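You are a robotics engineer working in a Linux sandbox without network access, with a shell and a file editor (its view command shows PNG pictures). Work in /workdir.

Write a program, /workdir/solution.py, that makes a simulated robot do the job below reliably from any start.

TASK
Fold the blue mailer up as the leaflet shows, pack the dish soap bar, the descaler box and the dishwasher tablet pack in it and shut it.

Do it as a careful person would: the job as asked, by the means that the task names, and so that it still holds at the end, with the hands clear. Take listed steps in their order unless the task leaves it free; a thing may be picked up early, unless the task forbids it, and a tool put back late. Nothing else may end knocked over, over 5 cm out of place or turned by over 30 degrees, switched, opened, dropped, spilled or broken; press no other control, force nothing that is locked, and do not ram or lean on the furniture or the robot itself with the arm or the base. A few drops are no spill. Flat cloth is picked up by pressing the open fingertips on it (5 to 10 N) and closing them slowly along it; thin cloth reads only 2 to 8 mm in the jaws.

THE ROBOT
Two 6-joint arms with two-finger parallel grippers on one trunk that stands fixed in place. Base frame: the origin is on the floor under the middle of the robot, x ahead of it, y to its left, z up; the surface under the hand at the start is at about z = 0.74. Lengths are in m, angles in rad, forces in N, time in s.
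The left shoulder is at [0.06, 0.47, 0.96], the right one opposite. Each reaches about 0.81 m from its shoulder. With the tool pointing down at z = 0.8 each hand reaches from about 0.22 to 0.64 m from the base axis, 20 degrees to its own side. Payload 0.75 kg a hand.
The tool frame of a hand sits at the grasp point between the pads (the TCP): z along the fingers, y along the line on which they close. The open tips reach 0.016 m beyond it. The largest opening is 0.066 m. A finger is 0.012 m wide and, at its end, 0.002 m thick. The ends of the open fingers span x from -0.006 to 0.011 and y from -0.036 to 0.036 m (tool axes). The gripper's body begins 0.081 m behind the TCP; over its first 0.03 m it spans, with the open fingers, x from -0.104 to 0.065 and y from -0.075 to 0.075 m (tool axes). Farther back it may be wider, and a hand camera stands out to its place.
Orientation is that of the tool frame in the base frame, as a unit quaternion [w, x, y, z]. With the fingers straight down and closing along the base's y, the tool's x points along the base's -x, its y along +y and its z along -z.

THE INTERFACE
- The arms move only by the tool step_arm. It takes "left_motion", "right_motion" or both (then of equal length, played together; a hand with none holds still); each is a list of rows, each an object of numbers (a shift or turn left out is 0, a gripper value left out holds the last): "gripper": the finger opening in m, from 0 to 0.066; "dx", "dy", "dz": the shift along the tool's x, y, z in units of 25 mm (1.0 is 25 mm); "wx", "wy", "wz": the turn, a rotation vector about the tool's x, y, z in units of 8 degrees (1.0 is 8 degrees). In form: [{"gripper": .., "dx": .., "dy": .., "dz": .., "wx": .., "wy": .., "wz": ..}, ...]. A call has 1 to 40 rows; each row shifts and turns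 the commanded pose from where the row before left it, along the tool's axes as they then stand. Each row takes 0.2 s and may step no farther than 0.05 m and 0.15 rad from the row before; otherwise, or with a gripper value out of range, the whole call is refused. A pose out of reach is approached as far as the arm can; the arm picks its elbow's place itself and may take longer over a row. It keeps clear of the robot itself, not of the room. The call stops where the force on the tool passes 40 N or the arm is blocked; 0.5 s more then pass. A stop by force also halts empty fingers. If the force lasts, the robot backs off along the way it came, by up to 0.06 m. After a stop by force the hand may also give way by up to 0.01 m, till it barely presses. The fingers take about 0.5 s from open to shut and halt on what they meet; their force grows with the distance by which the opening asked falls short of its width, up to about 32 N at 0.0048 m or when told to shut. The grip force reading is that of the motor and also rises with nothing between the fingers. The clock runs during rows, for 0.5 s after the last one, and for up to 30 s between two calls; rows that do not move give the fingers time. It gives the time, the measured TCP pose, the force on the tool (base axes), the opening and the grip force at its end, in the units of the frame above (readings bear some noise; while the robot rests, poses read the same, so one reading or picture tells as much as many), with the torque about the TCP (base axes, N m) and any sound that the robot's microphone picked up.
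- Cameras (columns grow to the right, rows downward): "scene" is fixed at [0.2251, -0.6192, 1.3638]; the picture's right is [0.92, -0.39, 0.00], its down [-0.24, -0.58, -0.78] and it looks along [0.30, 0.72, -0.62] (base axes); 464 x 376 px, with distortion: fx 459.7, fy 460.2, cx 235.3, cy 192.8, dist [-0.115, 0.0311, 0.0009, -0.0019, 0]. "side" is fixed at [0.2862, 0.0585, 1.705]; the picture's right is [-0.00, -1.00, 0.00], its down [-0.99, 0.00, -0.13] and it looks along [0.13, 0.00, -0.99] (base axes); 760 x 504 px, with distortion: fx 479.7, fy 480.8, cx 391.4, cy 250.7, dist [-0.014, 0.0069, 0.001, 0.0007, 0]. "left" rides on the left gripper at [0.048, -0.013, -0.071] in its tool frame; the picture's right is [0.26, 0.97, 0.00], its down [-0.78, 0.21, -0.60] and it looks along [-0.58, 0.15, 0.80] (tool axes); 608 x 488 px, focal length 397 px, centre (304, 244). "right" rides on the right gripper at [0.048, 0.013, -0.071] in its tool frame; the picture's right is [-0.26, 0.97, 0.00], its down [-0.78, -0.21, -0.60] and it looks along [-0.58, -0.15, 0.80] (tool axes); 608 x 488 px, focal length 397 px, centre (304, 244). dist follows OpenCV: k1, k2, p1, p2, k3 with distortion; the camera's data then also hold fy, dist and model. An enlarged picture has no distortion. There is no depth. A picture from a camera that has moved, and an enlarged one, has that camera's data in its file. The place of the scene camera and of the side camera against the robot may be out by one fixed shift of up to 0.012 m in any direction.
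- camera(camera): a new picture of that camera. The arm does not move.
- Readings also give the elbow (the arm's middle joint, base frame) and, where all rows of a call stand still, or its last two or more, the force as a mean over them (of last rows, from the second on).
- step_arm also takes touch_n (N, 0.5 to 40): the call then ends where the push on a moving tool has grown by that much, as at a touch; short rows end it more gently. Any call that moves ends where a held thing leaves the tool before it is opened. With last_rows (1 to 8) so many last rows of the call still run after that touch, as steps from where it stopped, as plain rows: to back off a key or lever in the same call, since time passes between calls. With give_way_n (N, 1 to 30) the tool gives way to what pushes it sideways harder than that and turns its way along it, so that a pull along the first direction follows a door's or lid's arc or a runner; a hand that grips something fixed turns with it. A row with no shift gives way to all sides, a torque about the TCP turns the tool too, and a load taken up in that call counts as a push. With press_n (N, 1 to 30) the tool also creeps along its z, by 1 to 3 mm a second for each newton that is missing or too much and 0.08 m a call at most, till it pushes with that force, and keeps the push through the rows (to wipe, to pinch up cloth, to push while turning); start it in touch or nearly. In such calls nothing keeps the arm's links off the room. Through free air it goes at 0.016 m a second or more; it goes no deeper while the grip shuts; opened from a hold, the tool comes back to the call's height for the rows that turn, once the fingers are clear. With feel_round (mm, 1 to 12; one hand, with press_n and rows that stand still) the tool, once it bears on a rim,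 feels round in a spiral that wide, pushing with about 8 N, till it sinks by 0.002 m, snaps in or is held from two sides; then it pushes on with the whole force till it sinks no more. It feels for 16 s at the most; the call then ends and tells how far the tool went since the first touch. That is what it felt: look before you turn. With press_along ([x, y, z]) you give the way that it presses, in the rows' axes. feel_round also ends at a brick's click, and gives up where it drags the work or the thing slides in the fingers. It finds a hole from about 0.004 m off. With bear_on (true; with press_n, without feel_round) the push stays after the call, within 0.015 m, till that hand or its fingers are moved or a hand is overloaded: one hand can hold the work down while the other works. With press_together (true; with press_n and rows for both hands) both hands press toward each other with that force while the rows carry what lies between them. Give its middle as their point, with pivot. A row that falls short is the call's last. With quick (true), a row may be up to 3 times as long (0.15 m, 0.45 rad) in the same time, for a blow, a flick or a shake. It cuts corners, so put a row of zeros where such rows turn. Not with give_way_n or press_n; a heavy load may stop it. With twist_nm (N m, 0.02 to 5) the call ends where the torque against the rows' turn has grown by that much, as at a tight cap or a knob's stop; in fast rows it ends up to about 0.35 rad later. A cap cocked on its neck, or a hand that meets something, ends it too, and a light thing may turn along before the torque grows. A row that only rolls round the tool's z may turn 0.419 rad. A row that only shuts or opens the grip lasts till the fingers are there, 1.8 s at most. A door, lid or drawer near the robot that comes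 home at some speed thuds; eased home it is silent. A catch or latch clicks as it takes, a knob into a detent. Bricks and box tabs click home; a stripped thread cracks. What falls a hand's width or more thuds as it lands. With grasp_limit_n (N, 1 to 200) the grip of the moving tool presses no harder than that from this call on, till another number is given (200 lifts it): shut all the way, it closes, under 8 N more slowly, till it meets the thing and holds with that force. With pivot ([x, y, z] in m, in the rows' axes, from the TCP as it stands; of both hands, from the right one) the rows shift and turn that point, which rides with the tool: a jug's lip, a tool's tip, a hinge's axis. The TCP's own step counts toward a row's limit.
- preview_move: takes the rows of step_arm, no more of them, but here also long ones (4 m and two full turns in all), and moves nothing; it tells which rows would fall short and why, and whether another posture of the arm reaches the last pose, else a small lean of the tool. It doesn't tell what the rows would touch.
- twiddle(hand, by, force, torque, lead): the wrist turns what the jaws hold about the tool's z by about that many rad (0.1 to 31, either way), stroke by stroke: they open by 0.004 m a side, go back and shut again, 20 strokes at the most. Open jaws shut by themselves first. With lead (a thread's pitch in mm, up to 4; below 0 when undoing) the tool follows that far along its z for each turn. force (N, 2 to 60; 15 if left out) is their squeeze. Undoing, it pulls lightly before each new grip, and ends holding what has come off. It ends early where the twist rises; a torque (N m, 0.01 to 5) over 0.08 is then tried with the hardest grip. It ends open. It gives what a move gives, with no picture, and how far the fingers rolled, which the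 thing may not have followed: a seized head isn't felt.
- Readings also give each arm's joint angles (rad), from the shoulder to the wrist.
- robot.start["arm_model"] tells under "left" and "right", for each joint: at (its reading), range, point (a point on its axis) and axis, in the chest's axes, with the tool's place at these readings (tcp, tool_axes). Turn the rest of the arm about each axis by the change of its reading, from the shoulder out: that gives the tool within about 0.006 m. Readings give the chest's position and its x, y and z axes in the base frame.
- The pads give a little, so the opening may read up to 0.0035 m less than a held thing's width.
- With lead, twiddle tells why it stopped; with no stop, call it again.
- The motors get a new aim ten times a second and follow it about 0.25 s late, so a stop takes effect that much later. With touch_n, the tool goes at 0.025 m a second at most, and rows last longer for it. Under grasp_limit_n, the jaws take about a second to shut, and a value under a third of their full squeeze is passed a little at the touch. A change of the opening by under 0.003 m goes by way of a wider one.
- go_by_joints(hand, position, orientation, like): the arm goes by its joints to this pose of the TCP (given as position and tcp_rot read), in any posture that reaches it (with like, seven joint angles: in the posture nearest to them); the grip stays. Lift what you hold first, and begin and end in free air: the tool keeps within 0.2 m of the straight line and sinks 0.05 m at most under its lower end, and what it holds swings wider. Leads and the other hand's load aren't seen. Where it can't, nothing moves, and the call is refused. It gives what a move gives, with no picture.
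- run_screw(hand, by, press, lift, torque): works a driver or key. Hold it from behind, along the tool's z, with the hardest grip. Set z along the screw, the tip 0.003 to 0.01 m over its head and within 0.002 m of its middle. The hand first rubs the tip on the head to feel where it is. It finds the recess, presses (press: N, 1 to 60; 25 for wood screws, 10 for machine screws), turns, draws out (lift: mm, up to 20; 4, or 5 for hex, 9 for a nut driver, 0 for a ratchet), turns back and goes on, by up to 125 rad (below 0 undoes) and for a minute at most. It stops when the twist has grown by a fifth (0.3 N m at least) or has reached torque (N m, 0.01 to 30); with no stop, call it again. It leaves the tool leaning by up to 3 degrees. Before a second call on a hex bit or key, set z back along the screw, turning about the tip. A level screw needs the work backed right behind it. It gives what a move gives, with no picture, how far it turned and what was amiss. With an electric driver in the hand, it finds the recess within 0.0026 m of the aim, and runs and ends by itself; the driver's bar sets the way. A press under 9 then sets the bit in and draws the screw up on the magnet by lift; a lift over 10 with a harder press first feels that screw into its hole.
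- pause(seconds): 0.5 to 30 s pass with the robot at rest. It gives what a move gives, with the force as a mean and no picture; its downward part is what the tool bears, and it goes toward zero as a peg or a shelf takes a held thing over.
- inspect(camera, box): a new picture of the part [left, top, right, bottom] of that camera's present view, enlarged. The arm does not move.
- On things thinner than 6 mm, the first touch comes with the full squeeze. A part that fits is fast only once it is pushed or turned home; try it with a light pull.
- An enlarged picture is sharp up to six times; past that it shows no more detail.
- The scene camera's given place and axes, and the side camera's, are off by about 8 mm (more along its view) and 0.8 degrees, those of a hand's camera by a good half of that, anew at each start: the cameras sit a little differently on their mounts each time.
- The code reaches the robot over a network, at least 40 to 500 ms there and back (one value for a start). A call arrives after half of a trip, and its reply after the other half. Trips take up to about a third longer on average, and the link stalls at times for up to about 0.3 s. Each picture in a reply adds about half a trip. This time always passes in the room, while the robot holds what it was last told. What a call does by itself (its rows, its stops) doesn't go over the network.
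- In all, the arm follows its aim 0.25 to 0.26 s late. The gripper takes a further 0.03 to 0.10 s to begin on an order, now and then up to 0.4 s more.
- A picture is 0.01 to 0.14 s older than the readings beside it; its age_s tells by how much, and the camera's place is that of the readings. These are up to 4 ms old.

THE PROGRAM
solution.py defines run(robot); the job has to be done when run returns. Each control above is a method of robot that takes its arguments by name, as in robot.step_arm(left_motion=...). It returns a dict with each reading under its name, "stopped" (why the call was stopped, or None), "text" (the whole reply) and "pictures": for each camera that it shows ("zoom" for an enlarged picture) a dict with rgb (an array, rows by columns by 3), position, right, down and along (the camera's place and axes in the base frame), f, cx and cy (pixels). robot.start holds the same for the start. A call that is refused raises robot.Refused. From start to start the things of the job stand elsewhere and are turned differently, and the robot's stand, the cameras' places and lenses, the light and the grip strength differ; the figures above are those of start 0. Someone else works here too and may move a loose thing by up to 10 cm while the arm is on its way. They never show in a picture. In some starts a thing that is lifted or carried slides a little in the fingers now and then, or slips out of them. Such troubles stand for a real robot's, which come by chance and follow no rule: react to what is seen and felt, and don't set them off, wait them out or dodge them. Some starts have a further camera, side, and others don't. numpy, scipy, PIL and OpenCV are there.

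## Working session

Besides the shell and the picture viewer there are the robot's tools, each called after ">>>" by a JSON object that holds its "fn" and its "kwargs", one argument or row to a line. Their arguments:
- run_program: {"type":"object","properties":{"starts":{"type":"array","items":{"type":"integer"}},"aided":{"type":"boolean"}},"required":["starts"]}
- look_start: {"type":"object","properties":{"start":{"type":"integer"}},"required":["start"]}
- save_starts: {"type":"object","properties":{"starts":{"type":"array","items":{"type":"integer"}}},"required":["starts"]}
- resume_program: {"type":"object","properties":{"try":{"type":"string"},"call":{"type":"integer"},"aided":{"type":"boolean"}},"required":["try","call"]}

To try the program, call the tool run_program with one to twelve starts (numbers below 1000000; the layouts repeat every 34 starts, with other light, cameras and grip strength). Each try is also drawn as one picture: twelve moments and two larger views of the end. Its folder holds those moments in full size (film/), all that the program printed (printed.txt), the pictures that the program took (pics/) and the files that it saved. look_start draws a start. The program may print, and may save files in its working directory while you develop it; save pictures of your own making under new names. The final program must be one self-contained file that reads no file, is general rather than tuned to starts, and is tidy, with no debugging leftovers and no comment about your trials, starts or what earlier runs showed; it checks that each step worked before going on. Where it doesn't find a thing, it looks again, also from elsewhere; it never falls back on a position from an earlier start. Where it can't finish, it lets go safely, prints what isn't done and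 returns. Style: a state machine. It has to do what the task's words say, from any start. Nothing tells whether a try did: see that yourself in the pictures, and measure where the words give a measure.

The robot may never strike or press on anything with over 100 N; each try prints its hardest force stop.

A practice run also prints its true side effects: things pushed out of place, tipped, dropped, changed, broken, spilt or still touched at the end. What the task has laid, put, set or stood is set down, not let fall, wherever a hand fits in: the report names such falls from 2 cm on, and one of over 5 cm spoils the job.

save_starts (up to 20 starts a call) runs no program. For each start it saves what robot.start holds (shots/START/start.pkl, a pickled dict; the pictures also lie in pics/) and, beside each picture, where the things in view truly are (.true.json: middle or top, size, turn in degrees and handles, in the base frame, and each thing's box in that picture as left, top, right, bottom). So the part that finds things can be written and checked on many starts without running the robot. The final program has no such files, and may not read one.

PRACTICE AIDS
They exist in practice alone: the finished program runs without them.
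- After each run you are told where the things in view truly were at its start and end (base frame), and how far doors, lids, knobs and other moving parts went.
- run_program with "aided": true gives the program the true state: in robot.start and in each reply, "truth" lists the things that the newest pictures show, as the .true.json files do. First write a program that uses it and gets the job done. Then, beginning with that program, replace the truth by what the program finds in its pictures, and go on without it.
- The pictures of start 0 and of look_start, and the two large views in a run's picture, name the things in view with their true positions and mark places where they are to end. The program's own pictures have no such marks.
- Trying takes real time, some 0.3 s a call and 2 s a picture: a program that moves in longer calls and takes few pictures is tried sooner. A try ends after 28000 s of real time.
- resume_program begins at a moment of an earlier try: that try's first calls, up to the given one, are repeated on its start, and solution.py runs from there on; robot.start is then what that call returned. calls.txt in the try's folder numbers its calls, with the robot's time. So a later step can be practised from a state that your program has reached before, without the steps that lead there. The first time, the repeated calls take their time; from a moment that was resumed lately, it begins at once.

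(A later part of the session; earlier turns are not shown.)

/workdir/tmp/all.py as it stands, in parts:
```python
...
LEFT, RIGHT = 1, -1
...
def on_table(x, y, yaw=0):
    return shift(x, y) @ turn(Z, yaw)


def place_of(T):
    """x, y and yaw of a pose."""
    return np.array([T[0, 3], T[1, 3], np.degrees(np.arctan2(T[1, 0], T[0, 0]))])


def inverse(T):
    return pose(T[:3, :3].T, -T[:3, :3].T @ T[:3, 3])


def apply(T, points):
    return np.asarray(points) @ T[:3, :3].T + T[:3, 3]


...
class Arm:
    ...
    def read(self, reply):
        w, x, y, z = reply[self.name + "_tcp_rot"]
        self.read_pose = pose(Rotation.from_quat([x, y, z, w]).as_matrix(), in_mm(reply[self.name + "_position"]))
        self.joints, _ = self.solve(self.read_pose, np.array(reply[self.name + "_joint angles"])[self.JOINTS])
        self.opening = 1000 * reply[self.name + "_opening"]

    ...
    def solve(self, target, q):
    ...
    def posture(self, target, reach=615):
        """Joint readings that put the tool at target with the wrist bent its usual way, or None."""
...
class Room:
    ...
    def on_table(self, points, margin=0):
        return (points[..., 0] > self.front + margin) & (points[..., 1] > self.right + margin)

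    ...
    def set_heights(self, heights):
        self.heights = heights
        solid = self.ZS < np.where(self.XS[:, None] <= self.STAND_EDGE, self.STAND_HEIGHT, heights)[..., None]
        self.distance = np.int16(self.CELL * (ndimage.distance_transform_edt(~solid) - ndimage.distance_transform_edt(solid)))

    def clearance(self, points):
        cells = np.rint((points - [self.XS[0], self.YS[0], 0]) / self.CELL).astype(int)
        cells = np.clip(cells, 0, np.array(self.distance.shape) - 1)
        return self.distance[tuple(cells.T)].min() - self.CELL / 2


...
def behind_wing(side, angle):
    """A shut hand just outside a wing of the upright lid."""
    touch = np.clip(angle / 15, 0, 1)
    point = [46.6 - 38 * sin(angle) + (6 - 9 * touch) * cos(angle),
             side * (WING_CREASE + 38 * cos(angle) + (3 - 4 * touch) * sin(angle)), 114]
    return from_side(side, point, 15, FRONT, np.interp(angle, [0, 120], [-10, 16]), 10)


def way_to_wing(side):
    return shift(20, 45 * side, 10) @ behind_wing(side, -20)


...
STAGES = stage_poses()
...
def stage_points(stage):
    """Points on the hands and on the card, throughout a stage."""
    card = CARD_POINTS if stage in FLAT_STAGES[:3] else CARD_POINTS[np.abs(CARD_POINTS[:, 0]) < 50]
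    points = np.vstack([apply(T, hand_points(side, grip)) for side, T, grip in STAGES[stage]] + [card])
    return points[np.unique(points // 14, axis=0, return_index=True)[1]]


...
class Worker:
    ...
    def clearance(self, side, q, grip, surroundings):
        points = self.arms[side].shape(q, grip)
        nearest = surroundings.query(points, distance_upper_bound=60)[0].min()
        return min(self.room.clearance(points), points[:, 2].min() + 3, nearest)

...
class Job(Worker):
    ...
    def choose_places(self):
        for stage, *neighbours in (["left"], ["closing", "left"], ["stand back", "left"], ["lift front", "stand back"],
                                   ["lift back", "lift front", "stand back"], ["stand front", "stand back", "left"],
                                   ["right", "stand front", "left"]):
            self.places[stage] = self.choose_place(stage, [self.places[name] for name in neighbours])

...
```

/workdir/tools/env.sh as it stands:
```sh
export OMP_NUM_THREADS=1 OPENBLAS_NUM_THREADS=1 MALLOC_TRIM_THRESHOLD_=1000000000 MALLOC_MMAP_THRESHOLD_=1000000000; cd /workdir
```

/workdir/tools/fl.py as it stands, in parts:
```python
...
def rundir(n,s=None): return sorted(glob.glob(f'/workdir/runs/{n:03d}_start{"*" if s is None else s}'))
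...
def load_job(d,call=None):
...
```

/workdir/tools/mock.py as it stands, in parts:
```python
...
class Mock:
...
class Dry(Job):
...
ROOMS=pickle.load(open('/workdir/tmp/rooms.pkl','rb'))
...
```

```bash
cd /workdir; . tools/env.sh; python3 - <<'E'
exec(open('/workdir/tools/fl.py').read())
for st in (1,10,12):
    j=load_job(rundir(71,st)[0]); print(st,{k:np.int32(place_of(v).round()).tolist() for k,v in j.places.items()})
E
grep -n "drag\|press" runs/071_start1/moves.txt | head -20 | cut -c1-170; echo; grep "get_under" runs/071_start10/moves.txt | head -32 | cut -c1-190
```

```text
1 {'left': [375, -20, 0], 'closing': [375, -20, 0], 'stand back': [335, -60, -20], 'lift front': [365, -120, 0], 'lift back': [305, 90, 0], 'stand front': [335, -60, -20], 'right': [375, 10, 0]}
10 {'left': [375, -10, 0], 'closing': [375, -10, 0], 'stand back': [315, 20, -10], 'lift front': [315, -10, 20], 'lift back': [305, 10, 0], 'stand front': [375, -10, 0], 'right': [365, 10, 0]}
12 {'left': [375, -80, 0], 'closing': [355, -30, 10], 'stand back': [335, 10, 0], 'lift front': [345, 10, 10], 'lift back': [345, 10, 10], 'stand front': [375, -80, 0], 'right': [375, 10, 0]}
29:43 95s drag:1460 | L 0 130 40 e 0 0 1 r0.1 F 1 -1 2 g0 | R 253 -332 255 e -1 -1 1 r0.3 F 3 1 -0 g66 | 
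30:44 96s drag:1460 | L -2 129 11 e -2 -1 -0 r0.6 F 0 -1 1 g0 | R 253 -332 255 e -1 -1 1 r0.3 F 2 2 -0 g66 | 
31:45 97s drag:1460 | L -1 131 11 e -1 1 -1 r0.4 F 0 0 -3 g0 | R 253 -332 255 e -2 -1 1 r0.3 F 2 0 0 g66 | 
32:46 99s drag:1460 | L -1 130 6 e -1 -0 1 r0.1 F -3 2 8 g0 | R 253 -332 255 e -2 -1 1 r0.3 F 3 1 1 g66 | 
33:47 100s drag:1460 | L -0 130 5 e -0 -0 0 r1.3 F -4 0 20 g0 | R 253 -332 255 e -2 -1 1 r0.3 F 2 0 1 g66 | 
34:48 104s drag:1460 | L -0 130 5 e -0 -0 0 r1.9 F -4 1 19 g0 | R 147 -102 41 e -3 -2 1 r0.1 F -2 -3 0 g0 | 
35:49 105s drag:1460 | L -0 130 5 e -0 -0 0 r1.9 F -4 2 19 g0 | R 147 -99 13 e -3 1 2 r0.6 F 0 1 2 g0 | 
36:50 106s drag:1460 | L -0 130 5 e -0 -0 0 r2.0 F -4 2 20 g0 | R 151 -102 10 e 1 -2 -1 r0.5 F -3 -3 1 g0 | 
37:51 108s drag:1460 | L -0 130 5 e -0 -0 0 r2.0 F -3 2 19 g0 | R 152 -101 5 e 2 -1 1 r0.3 F -2 -2 4 g0 | 
38:52 109s drag:1460 | L -0 130 5 e -0 -0 0 r2.0 F -2 2 20 g0 | R 153 -100 5 e 3 -0 0 r0.8 F -1 -0 18 g0 | 
39:53 110s drag:1461 | L 1 129 5 e 1 -1 0 r1.2 F -1 6 19 g0 | R 153 -101 5 e 3 -1 0 r2.2 F -6 6 20 g0 | 
40:54 114s drag:1463 | L 100 -26 5 e 3 6 1 r0.9 F -2 12 21 g0 | R 345 -176 4 e 8 -8 -0 r3.4 F -7 5 20 g0 | 
41:55 115s drag:1465 | L 5 134 5 e 5 4 1 r0.9 F -2 12 21 g0 | R 155 -109 5 e 5 -9 1 r0.5 F -3 -2 3 g0 | 
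42:56 117s drag:1465 | L 5 133 6 e 5 3 1 r0.9 F -2 10 21 g0 | R 149 -112 70 e -1 -0 -2 r0.7 F 0 0 -2 g0 | 
43:57 120s drag:1465 | L 5 133 5 e 5 3 1 r0.9 F -1 10 20 g0 | R 1 -208 254 e -0 -2 -0 r0.5 F 2 0 0 g66 | 
44:58 122s drag:1465 | L 4 129 6 e 4 -1 2 r0.6 F -1 3 3 g0 | R 0 -209 254 e -1 -2 -0 r0.6 F 3 1 0 g66 | 
45:59 124s drag:1465 | L -1 140 72 e -1 -2 -1 r0.4 F 3 -4 -2 g0 | R 0 -209 254 e -1 -2 -0 r0.7 F 3 0 -0 g66 | 
46:60 127s drag:1465 | L 4 446 254 e 2 -1 0 r0.7 F 3 -2 0 g66 | R -0 -209 254 e -2 -3 -0 r0.7 F 3 0 0 g66 | 
47:61 130s drag:1466 | L 2 447 254 e 1 0 -0 r0.2 F 3 -1 -1 g66 | R -13 -168 138 e -1 -2 -3 r0.6 F -0 0 1 g66 | 
48:63 133s drag:1466 | L 2 447 254 e 0 0 -0 r0.2 F 2 -2 1 g66 | R -84 -123 156 e -2 0 1 r0.4 F 3 1 0 g66 | 

147 254s get_under_ear:1523 | L -68 28 41 e 6 3 3 r1.5 F -1 4 2 g30 | R -32 -317 260 e 3 -0 6 r0.8 F 0 1 -1 g66 | left hand out of reach, approached as far as the arm can: row 18 (row 18: th
148 255s get_under_ear:1523 | L -75 24 37 e -1 -1 -1 r0.4 F -1 3 1 g30 | R -32 -317 261 e 3 -0 6 r0.8 F 1 1 -1 g66 | 
149 256s get_under_ear:1523 | L -76 26 10 e -2 1 -1 r0.3 F -0 -1 1 g30 | R -32 -317 261 e 3 -0 6 r0.8 F 1 0 -1 g66 | 
150 257s get_under_ear:1523 | L -72 25 9 e 2 0 -2 r0.5 F -2 3 1 g30 | R -32 -317 261 e 3 -0 6 r0.8 F 1 0 -2 g66 | 
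151 258s get_under_ear:1523 | L -72 24 6 e 2 -1 3 r0.6 F -2 6 5 g30 | R -32 -317 261 e 3 -0 7 r0.8 F 1 1 -2 g66 | 
152 259s get_under_ear:1523 | L -72 24 6 e 2 -1 3 r0.6 F -2 6 6 g30 | R -32 -317 261 e 3 -0 7 r0.8 F 1 1 -0 g66 | left hand out of reach, approached as far as the arm can: row 1 (row 1: the 
153 263s get_under_ear:1524 | L -72 22 6 e 2 -3 3 r0.7 F -2 4 6 g30 | R -74 -120 71 e -2 -1 -2 r0.8 F 2 0 1 g66 | 
154 264s get_under_ear:1525 | L -72 22 6 e 2 -3 3 r0.7 F -2 5 6 g30 | R -73 -113 36 e -1 0 0 r0.2 F -1 -2 2 g66 | 
155 265s get_under_ear:1533 | L -72 22 6 e 2 -3 3 r0.7 F -1 5 6 g30 | R -73 -109 29 e -1 -2 0 r0.2 F -3 -7 8 g66 | 
156 267s get_under_ear:1534 | L -72 21 6 e 2 -4 3 r0.7 F -1 4 7 g30 | R -71 -108 30 e 1 -5 1 r0.6 F -2 -17 16 g65 | 
157 268s get_under_ear:1535 | L -72 21 6 e 2 -4 3 r0.6 F -2 6 6 g30 | R -73 -100 30 e -1 3 1 r0.3 F 4 -20 21 g66 | 
158 270s get_under_ear:1539 | L -72 21 7 e 2 -4 3 r0.6 F -1 2 3 g30 | R -69 -98 54 e 3 -7 1 r0.8 F 0 0 -3 g66 | 
159 272s get_under_ear:1540 | L -72 21 7 e 2 -4 3 r0.6 F -1 2 2 g30 | R -62 -126 37 e 10 -13 4 r2.5 F -2 -1 1 g66 | 
160 274s get_under_ear:1529 | L -72 21 7 e 2 -4 3 r0.5 F -1 2 2 g30 | R -61 -106 33 e 11 -12 3 r2.8 F -2 -1 2 g66 | 
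161 274s get_under_ear:1532 | L -72 21 7 e 2 -4 3 r0.5 F -1 0 2 g30 | R -60 -124 35 e 12 -15 4 r3.0 F 2 1 -2 g66 | 
162 276s get_under_ear:1533 | L -72 21 7 e 2 -4 3 r0.6 F 0 1 2 g30 | R -60 -122 33 e 12 -15 4 r3.0 F -2 -1 2 g66 | 
163 277s get_under_ear:1534 | L -72 21 7 e 2 -4 3 r0.6 F -0 0 2 g30 | R -65 -110 32 e 7 -7 4 r1.7 F -2 -2 2 g66 | 
164 279s get_under_ear:1535 | L -72 21 7 e 2 -4 3 r0.6 F 1 -0 2 g30 | R -73 -100 31 e -1 3 3 r0.4 F -1 -1 1 g66 | 
165 280s get_under_ear:1539 | L -72 21 7 e 2 -4 3 r0.6 F -0 -1 -0 g30 | R -69 -98 55 e 3 -7 2 r0.9 F 1 1 -2 g66 | 
166 282s get_under_ear:1540 | L -72 21 7 e 2 -4 3 r0.6 F 1 -1 1 g30 | R -62 -126 36 e 10 -13 2 r2.2 F -1 -0 2 g66 | 
167 284s get_under_ear:1529 | L -72 21 7 e 2 -4 3 r0.6 F 0 -0 0 g30 | R -62 -105 34 e 10 -11 3 r2.3 F -2 -2 2 g66 | 
168 284s get_under_ear:1532 | L -72 21 7 e 2 -4 3 r0.6 F 0 -0 -0 g30 | R -59 -123 34 e 13 -14 3 r3.2 F 2 2 -3 g66 | 
169 286s get_under_ear:1533 | L -72 21 7 e 2 -4 3 r0.6 F 0 -1 1 g30 | R -60 -122 32 e 12 -15 2 r3.0 F -1 -1 1 g66 | 
170 287s get_under_ear:1534 | L -72 21 7 e 2 -4 3 r0.6 F 0 -1 0 g30 | R -65 -108 32 e 7 -5 3 r1.6 F -2 -2 2 g66 | 
171 288s get_under_ear:1535 | L -72 21 7 e 2 -4 3 r0.7 F 0 -0 -0 g30 | R -73 -99 31 e -1 4 2 r0.3 F -1 -0 0 g66 | 
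172 290s get_under_ear:1539 | L -72 21 7 e 2 -4 3 r0.7 F 0 -0 1 g30 | R -68 -97 55 e 4 -6 1 r1.1 F 2 -0 -3 g66 | 
173 291s get_under_ear:1540 | L -72 21 7 e 2 -4 3 r0.7 F 0 -0 0 g30 | R -63 -126 36 e 9 -13 2 r2.5 F -1 -1 2 g66 | 
174 293s get_under_ear:1529 | L -72 21 7 e 2 -4 4 r0.7 F 0 -1 0 g30 | R -62 -106 33 e 10 -12 3 r2.6 F -2 -1 2 g66 | 
175 294s get_under_ear:1532 | L -72 21 7 e 2 -4 4 r0.7 F 0 -1 1 g30 | R -60 -125 33 e 12 -16 3 r2.9 F 2 0 -2 g66 | 
176 295s get_under_ear:1533 | L -72 21 7 e 2 -4 4 r0.7 F 0 -0 1 g30 | R -60 -122 33 e 12 -15 4 r2.7 F -1 -1 2 g66 | 
177 297s get_under_ear:1534 | L -72 21 7 e 2 -4 4 r0.7 F 0 -0 0 g30 | R -65 -110 31 e 7 -7 3 r1.7 F -0 -1 2 g66 | 
178 298s get_under_ear:1535 | L -72 21 7 e 2 -4 4 r0.7 F 0 -1 0 g30 | R -73 -100 31 e -1 3 2 r0.4 F -1 -1 1 g66 | 
```

View /workdir/runs/071_start1/film.png

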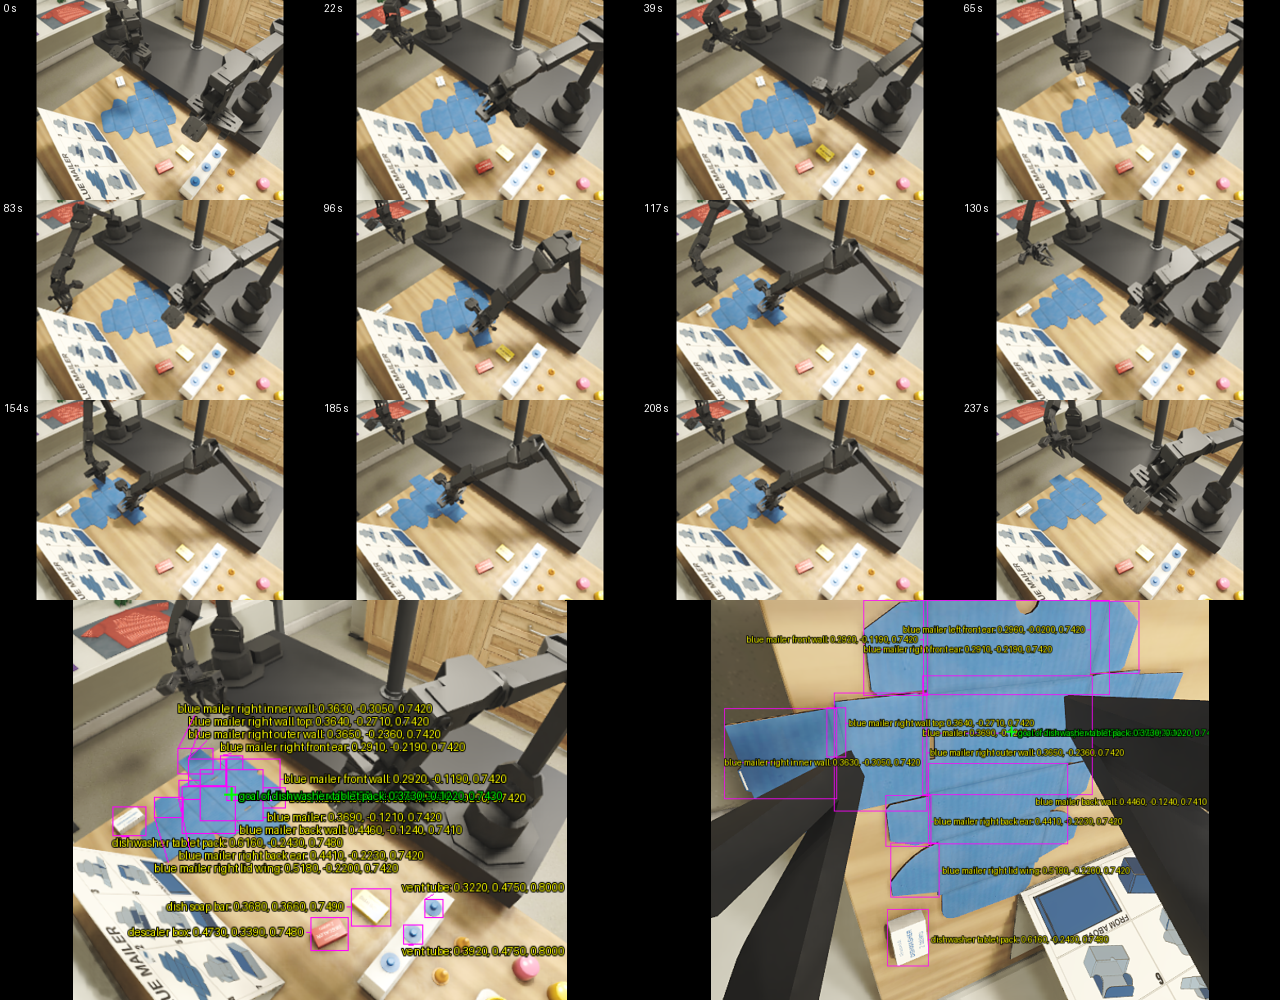

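```bash
cd /workdir; . tools/env.sh; cat > tools/pl.py <<'E'
"""pl.py LAYOUTS: chosen places and their clearances"""
exec(open('/workdir/tools/mock.py').read().split("if __name__")[0])
for n in (map(int,sys.argv[1].split(',')) if sys.argv[1]!='all' else range(34)):
    m=Mock(n); j=m.job=Dry(m); R=ROOMS[n]; j.room.set_heights(R['heights']); j.room.rack,j.room.front,j.room.right=R['rack'],R['front'],R['right']; c=time.process_time()
    try: j.choose_places()
    except Trouble as t: print(t)
    print(n,' | '.join('%s %s c%d'%(''.join(w[0] for w in k.split()),' '.join('%d'%v for v in place_of(j.places[k]).round()),j.room.clearance(apply(j.places[k],stage_points(k)))) for k in STAGES if k in j.places),'%.0fs'%(time.process_time()-c),flush=True)
E
python3 tools/pl.py all; grep -n "^15[5-8]" runs/071_start10/calls.txt | cut -c1-200
```

```text
0 lf 365 0 0 c27 | lb 365 0 0 c72 | sb 365 0 0 c44 | sf 365 0 0 c27 | r 375 10 0 c22 | l 375 -10 0 c22 | c 375 -10 0 c26 4s
1 lf 315 -30 20 c2 | lb 315 -30 20 c2 | sb 335 -60 -20 c22 | sf 335 -60 -20 c17 | r 375 10 0 c22 | l 375 -10 0 c15 | c 375 -10 0 c57 5s
2 lf 365 0 0 c27 | lb 365 0 0 c27 | sb 365 0 0 c27 | sf 365 0 0 c27 | r 375 10 0 c22 | l 375 -10 0 c22 | c 375 -10 0 c57 5s
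3 lf 365 -30 0 c27 | lb 365 10 0 c17 | sb 365 -30 0 c15 | sf 365 -30 0 c15 | r 415 -30 -10 c15 | l 405 -110 10 c15 | c 335 -70 0 c12 5s
4 lf 365 10 0 c27 | lb 365 10 0 c37 | sb 345 -10 0 c17 | sf 345 -10 0 c17 | r 375 10 0 c22 | l 375 -10 0 c22 | c 375 -10 0 c37 5s
5 lf 405 10 -10 c33 | lb 385 10 0 c69 | sb 405 10 -10 c25 | sf 405 10 -10 c25 | r 405 10 -10 c22 | l 385 -40 0 c15 | c 385 -40 0 c21 3s
6 lf 365 10 0 c27 | lb 365 10 0 c50 | sb 345 10 0 c22 | sf 345 10 0 c17 | r 375 10 0 c22 | l 375 -10 0 c22 | c 375 -10 0 c26 4s
7 lf 365 -20 0 c27 | lb 365 -20 0 c57 | sb 365 -20 0 c15 | sf 365 -20 0 c15 | r 415 -20 -10 c15 | l 405 -100 10 c18 | c 335 -80 -10 c15 5s
8 lf 365 10 0 c27 | lb 365 10 0 c15 | sb 365 -70 -20 c9 | sf 365 -70 -20 c27 | r 365 20 0 c12 | l 375 -80 0 c18 | c 355 -20 10 c15 4s
9 lf 375 -40 0 c37 | lb 365 10 0 c67 | sb 375 -40 0 c33 | sf 375 -40 0 c27 | r 375 10 0 c22 | l 375 -40 0 c15 | c 375 -40 0 c12 4s
10 lf 315 10 20 c2 | lb 305 10 0 c12 | sb 315 20 -10 c2 | sf 375 -10 0 c27 | r 365 10 0 c12 | l 375 -10 0 c22 | c 375 -10 0 c42 5s
11 lf 365 0 0 c27 | lb 365 0 0 c72 | sb 365 0 0 c60 | sf 365 0 0 c27 | r 375 10 0 c22 | l 375 -10 0 c18 | c 375 -10 0 c15 3s
12 lf 355 10 0 c17 | lb 355 10 0 c17 | sb 335 10 0 c17 | sf 375 -80 0 c27 | r 375 10 0 c22 | l 375 -80 0 c17 | c 355 -30 10 c17 5s
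13 lf 365 10 0 c27 | lb 365 10 0 c47 | sb 335 10 0 c18 | sf 375 -40 0 c27 | r 375 10 0 c22 | l 375 -40 0 c17 | c 375 -40 0 c37 5s
14 lf 365 -10 0 c27 | lb 365 -10 0 c54 | sb 365 -10 0 c22 | sf 365 -10 0 c22 | r 395 20 0 c22 | l 415 -110 10 c9 | c 385 10 0 c17 6s
15 lf 355 10 0 c17 | lb 355 10 0 c47 | sb 355 10 0 c17 | sf 355 10 0 c27 | r 375 10 0 c22 | l 375 -30 0 c17 | c 375 -30 0 c35 5s
16 lf 365 0 0 c27 | lb 365 0 0 c27 | sb 365 0 0 c27 | sf 365 0 0 c27 | r 375 10 0 c22 | l 375 -10 0 c22 | c 375 -10 0 c57 5s
17 lf 375 -40 0 c37 | lb 365 10 0 c37 | sb 375 -40 0 c38 | sf 375 -40 0 c27 | r 375 10 0 c22 | l 375 -40 0 c17 | c 375 -40 0 c12 4s
18 lf 365 0 0 c27 | lb 365 0 0 c32 | sb 365 0 0 c28 | sf 365 0 0 c27 | r 375 10 0 c19 | l 405 -40 10 c15 | c 365 -10 -10 c18 6s
19 lf 365 0 0 c27 | lb 365 0 0 c62 | sb 365 0 0 c60 | sf 365 0 0 c27 | r 375 10 0 c22 | l 375 -10 0 c22 | c 375 -10 0 c57 4s
20 lf 375 -40 0 c37 | lb 365 10 0 c72 | sb 375 -40 0 c22 | sf 375 -40 0 c27 | r 375 10 0 c22 | l 375 -40 0 c18 | c 375 -40 0 c15 5s
21 lf 365 0 0 c27 | lb 365 0 0 c72 | sb 365 0 0 c57 | sf 365 0 0 c27 | r 375 10 0 c22 | l 375 -10 0 c22 | c 375 -10 0 c42 4s
22 lf 355 0 0 c15 | lb 355 0 0 c15 | sb 355 0 0 c15 | sf 355 0 0 c27 | r 375 10 0 c22 | l 375 -10 0 c22 | c 375 -10 0 c44 5s
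23 lf 325 -90 20 c11 | lb 325 -90 20 c11 | sb 315 -70 0 c17 | sf 365 -120 0 c27 | r 375 10 0 c22 | l 365 -120 0 c12 | c 365 10 0 c37 4s
24 lf 365 0 0 c27 | lb 365 0 0 c72 | sb 365 0 0 c72 | sf 365 0 0 c27 | r 375 10 0 c22 | l 375 -10 0 c22 | c 375 -10 0 c42 3s
25 lf 365 0 0 c27 | lb 365 0 0 c72 | sb 365 0 0 c72 | sf 365 0 0 c27 | r 375 10 0 c22 | l 375 -10 0 c22 | c 375 -10 0 c57 4s
26 lf 375 -50 0 c17 | lb 365 10 0 c27 | sb 375 -50 0 c17 | sf 375 -50 0 c27 | r 405 0 -10 c19 | l 375 -50 0 c15 | c 375 -50 0 c12 5s
27 lf 375 -30 0 c37 | lb 375 10 0 c82 | sb 375 -30 0 c82 | sf 375 -30 0 c27 | r 375 10 0 c22 | l 375 -30 0 c17 | c 375 -30 0 c37 3s
28 lf 375 -90 0 c37 | lb 365 10 0 c17 | sb 375 -90 0 c58 | sf 375 -90 0 c27 | r 415 -30 -10 c19 | l 375 -90 0 c17 | c 335 -70 0 c15 4s
29 lf 365 0 0 c27 | lb 365 0 0 c72 | sb 365 0 0 c30 | sf 365 0 0 c27 | r 375 10 0 c22 | l 375 -10 0 c19 | c 375 -10 0 c30 6s
30 lf 375 -70 0 c37 | lb 365 10 0 c37 | sb 375 -70 0 c64 | sf 375 -70 0 c27 | r 415 -10 -10 c15 | l 375 -70 0 c19 | c 365 -50 0 c15 6s
31 lf 405 10 -10 c33 | lb 385 10 0 c87 | sb 405 10 -10 c67 | sf 405 10 -10 c33 | r 405 10 -10 c22 | l 385 -10 0 c32 | c 385 -10 0 c67 3s
32 lf 345 10 10 c15 | lb 345 10 10 c17 | sb 345 10 -10 c17 | sf 345 10 -10 c22 | r 375 10 0 c22 | l 375 -10 0 c15 | c 375 -10 0 c26 4s
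33 lf 365 0 0 c27 | lb 365 0 0 c42 | sb 365 0 0 c39 | sf 365 0 0 c27 | r 375 10 0 c22 | l 375 -10 0 c22 | c 375 -10 0 c26 4s
155:155 265.3 s step_arm
156:156 266.9 s step_arm
157:157 268.3 s step_arm
158:158 270.4 s step_arm
```

```bash
cd /workdir; . tools/env.sh; python3 - <<'E'
exec(open('/workdir/tools/fl.py').read())
j=load_job(rundir(71,12)[0]); a=j.arms[LEFT]; print(np.degrees(a.limits).T, np.degrees(a.offsets))
for pl in ((355,-30,10),(353,-33,13),(375,-10,0),(355,-30,0)):
    F=on_table(*pl); q=a.posture(F@way_to_wing(LEFT))+a.offsets; print(pl)
    for ang in (-20,30,60,90,120,150,170):
        q,f=a.solve(inverse(a.base)@F@behind_wing(LEFT,ang),q); print('  ',ang,f,np.degrees(q-a.offsets).round())
E
```

```text
[[-175. -104.    2. -175. -105. -175.]
 [ 175.   70.  178.  175.  126.  175.]] [ 1.2 -0.2  0.2 -4.   2.8 -2.9]
(355, -30, 10)
   -20 True [ 26.  36. 114. 111.  61. 113.]
   30 True [ 33.  32. 125. 127.  58. 103.]
   60 True [ 40.  30. 128. 142.  56.  98.]
   90 True [ 46.  30. 128. 156.  53.  93.]
   120 True [ 51.  31. 125. 169.  49.  89.]
   150 True [ 50.  33. 120. 167.  47.  91.]
   170 True [ 48.  34. 118. 165.  46.  92.]
(353, -33, 13)
   -20 True [ 28.  34. 118. 116.  60. 110.]
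   30 True [ 36.  31. 128. 134.  58. 100.]
   60 True [ 43.  30. 130. 149.  55.  95.]
   90 True [ 49.  30. 129. 164.  53.  91.]
   120 True [ 54.  31. 125. 176.  49.  86.]
   150 True [ 52.  33. 121. 174.  47.  88.]
   170 True [ 51.  34. 119. 172.  46.  89.]
(375, -10, 0)
   -20 True [ 21.  43.  97.  94.  68. 124.]
   30 True [ 24.  37. 112. 105.  63. 115.]
   60 True [ 29.  34. 118. 118.  59. 109.]
   90 True [ 34.  33. 120. 130.  55. 105.]
   120 True [ 39.  33. 120. 143.  51. 101.]
   150 True [ 39.  35. 115. 141.  49. 103.]
   170 True [ 39.  36. 112. 140.  48. 105.]
(355, -30, 0)
   -20 True [ 24.  42. 100.  97.  66. 123.]
   30 True [ 28.  36. 114. 110.  62. 113.]
   60 True [ 34.  34. 119. 122.  58. 107.]
   90 True [ 39.  33. 121. 136.  54. 103.]
   120 True [ 44.  33. 120. 148.  50.  99.]
   150 True [ 44.  35. 115. 147.  48. 101.]
   170 True [ 43.  36. 113. 145.  47. 103.]
```

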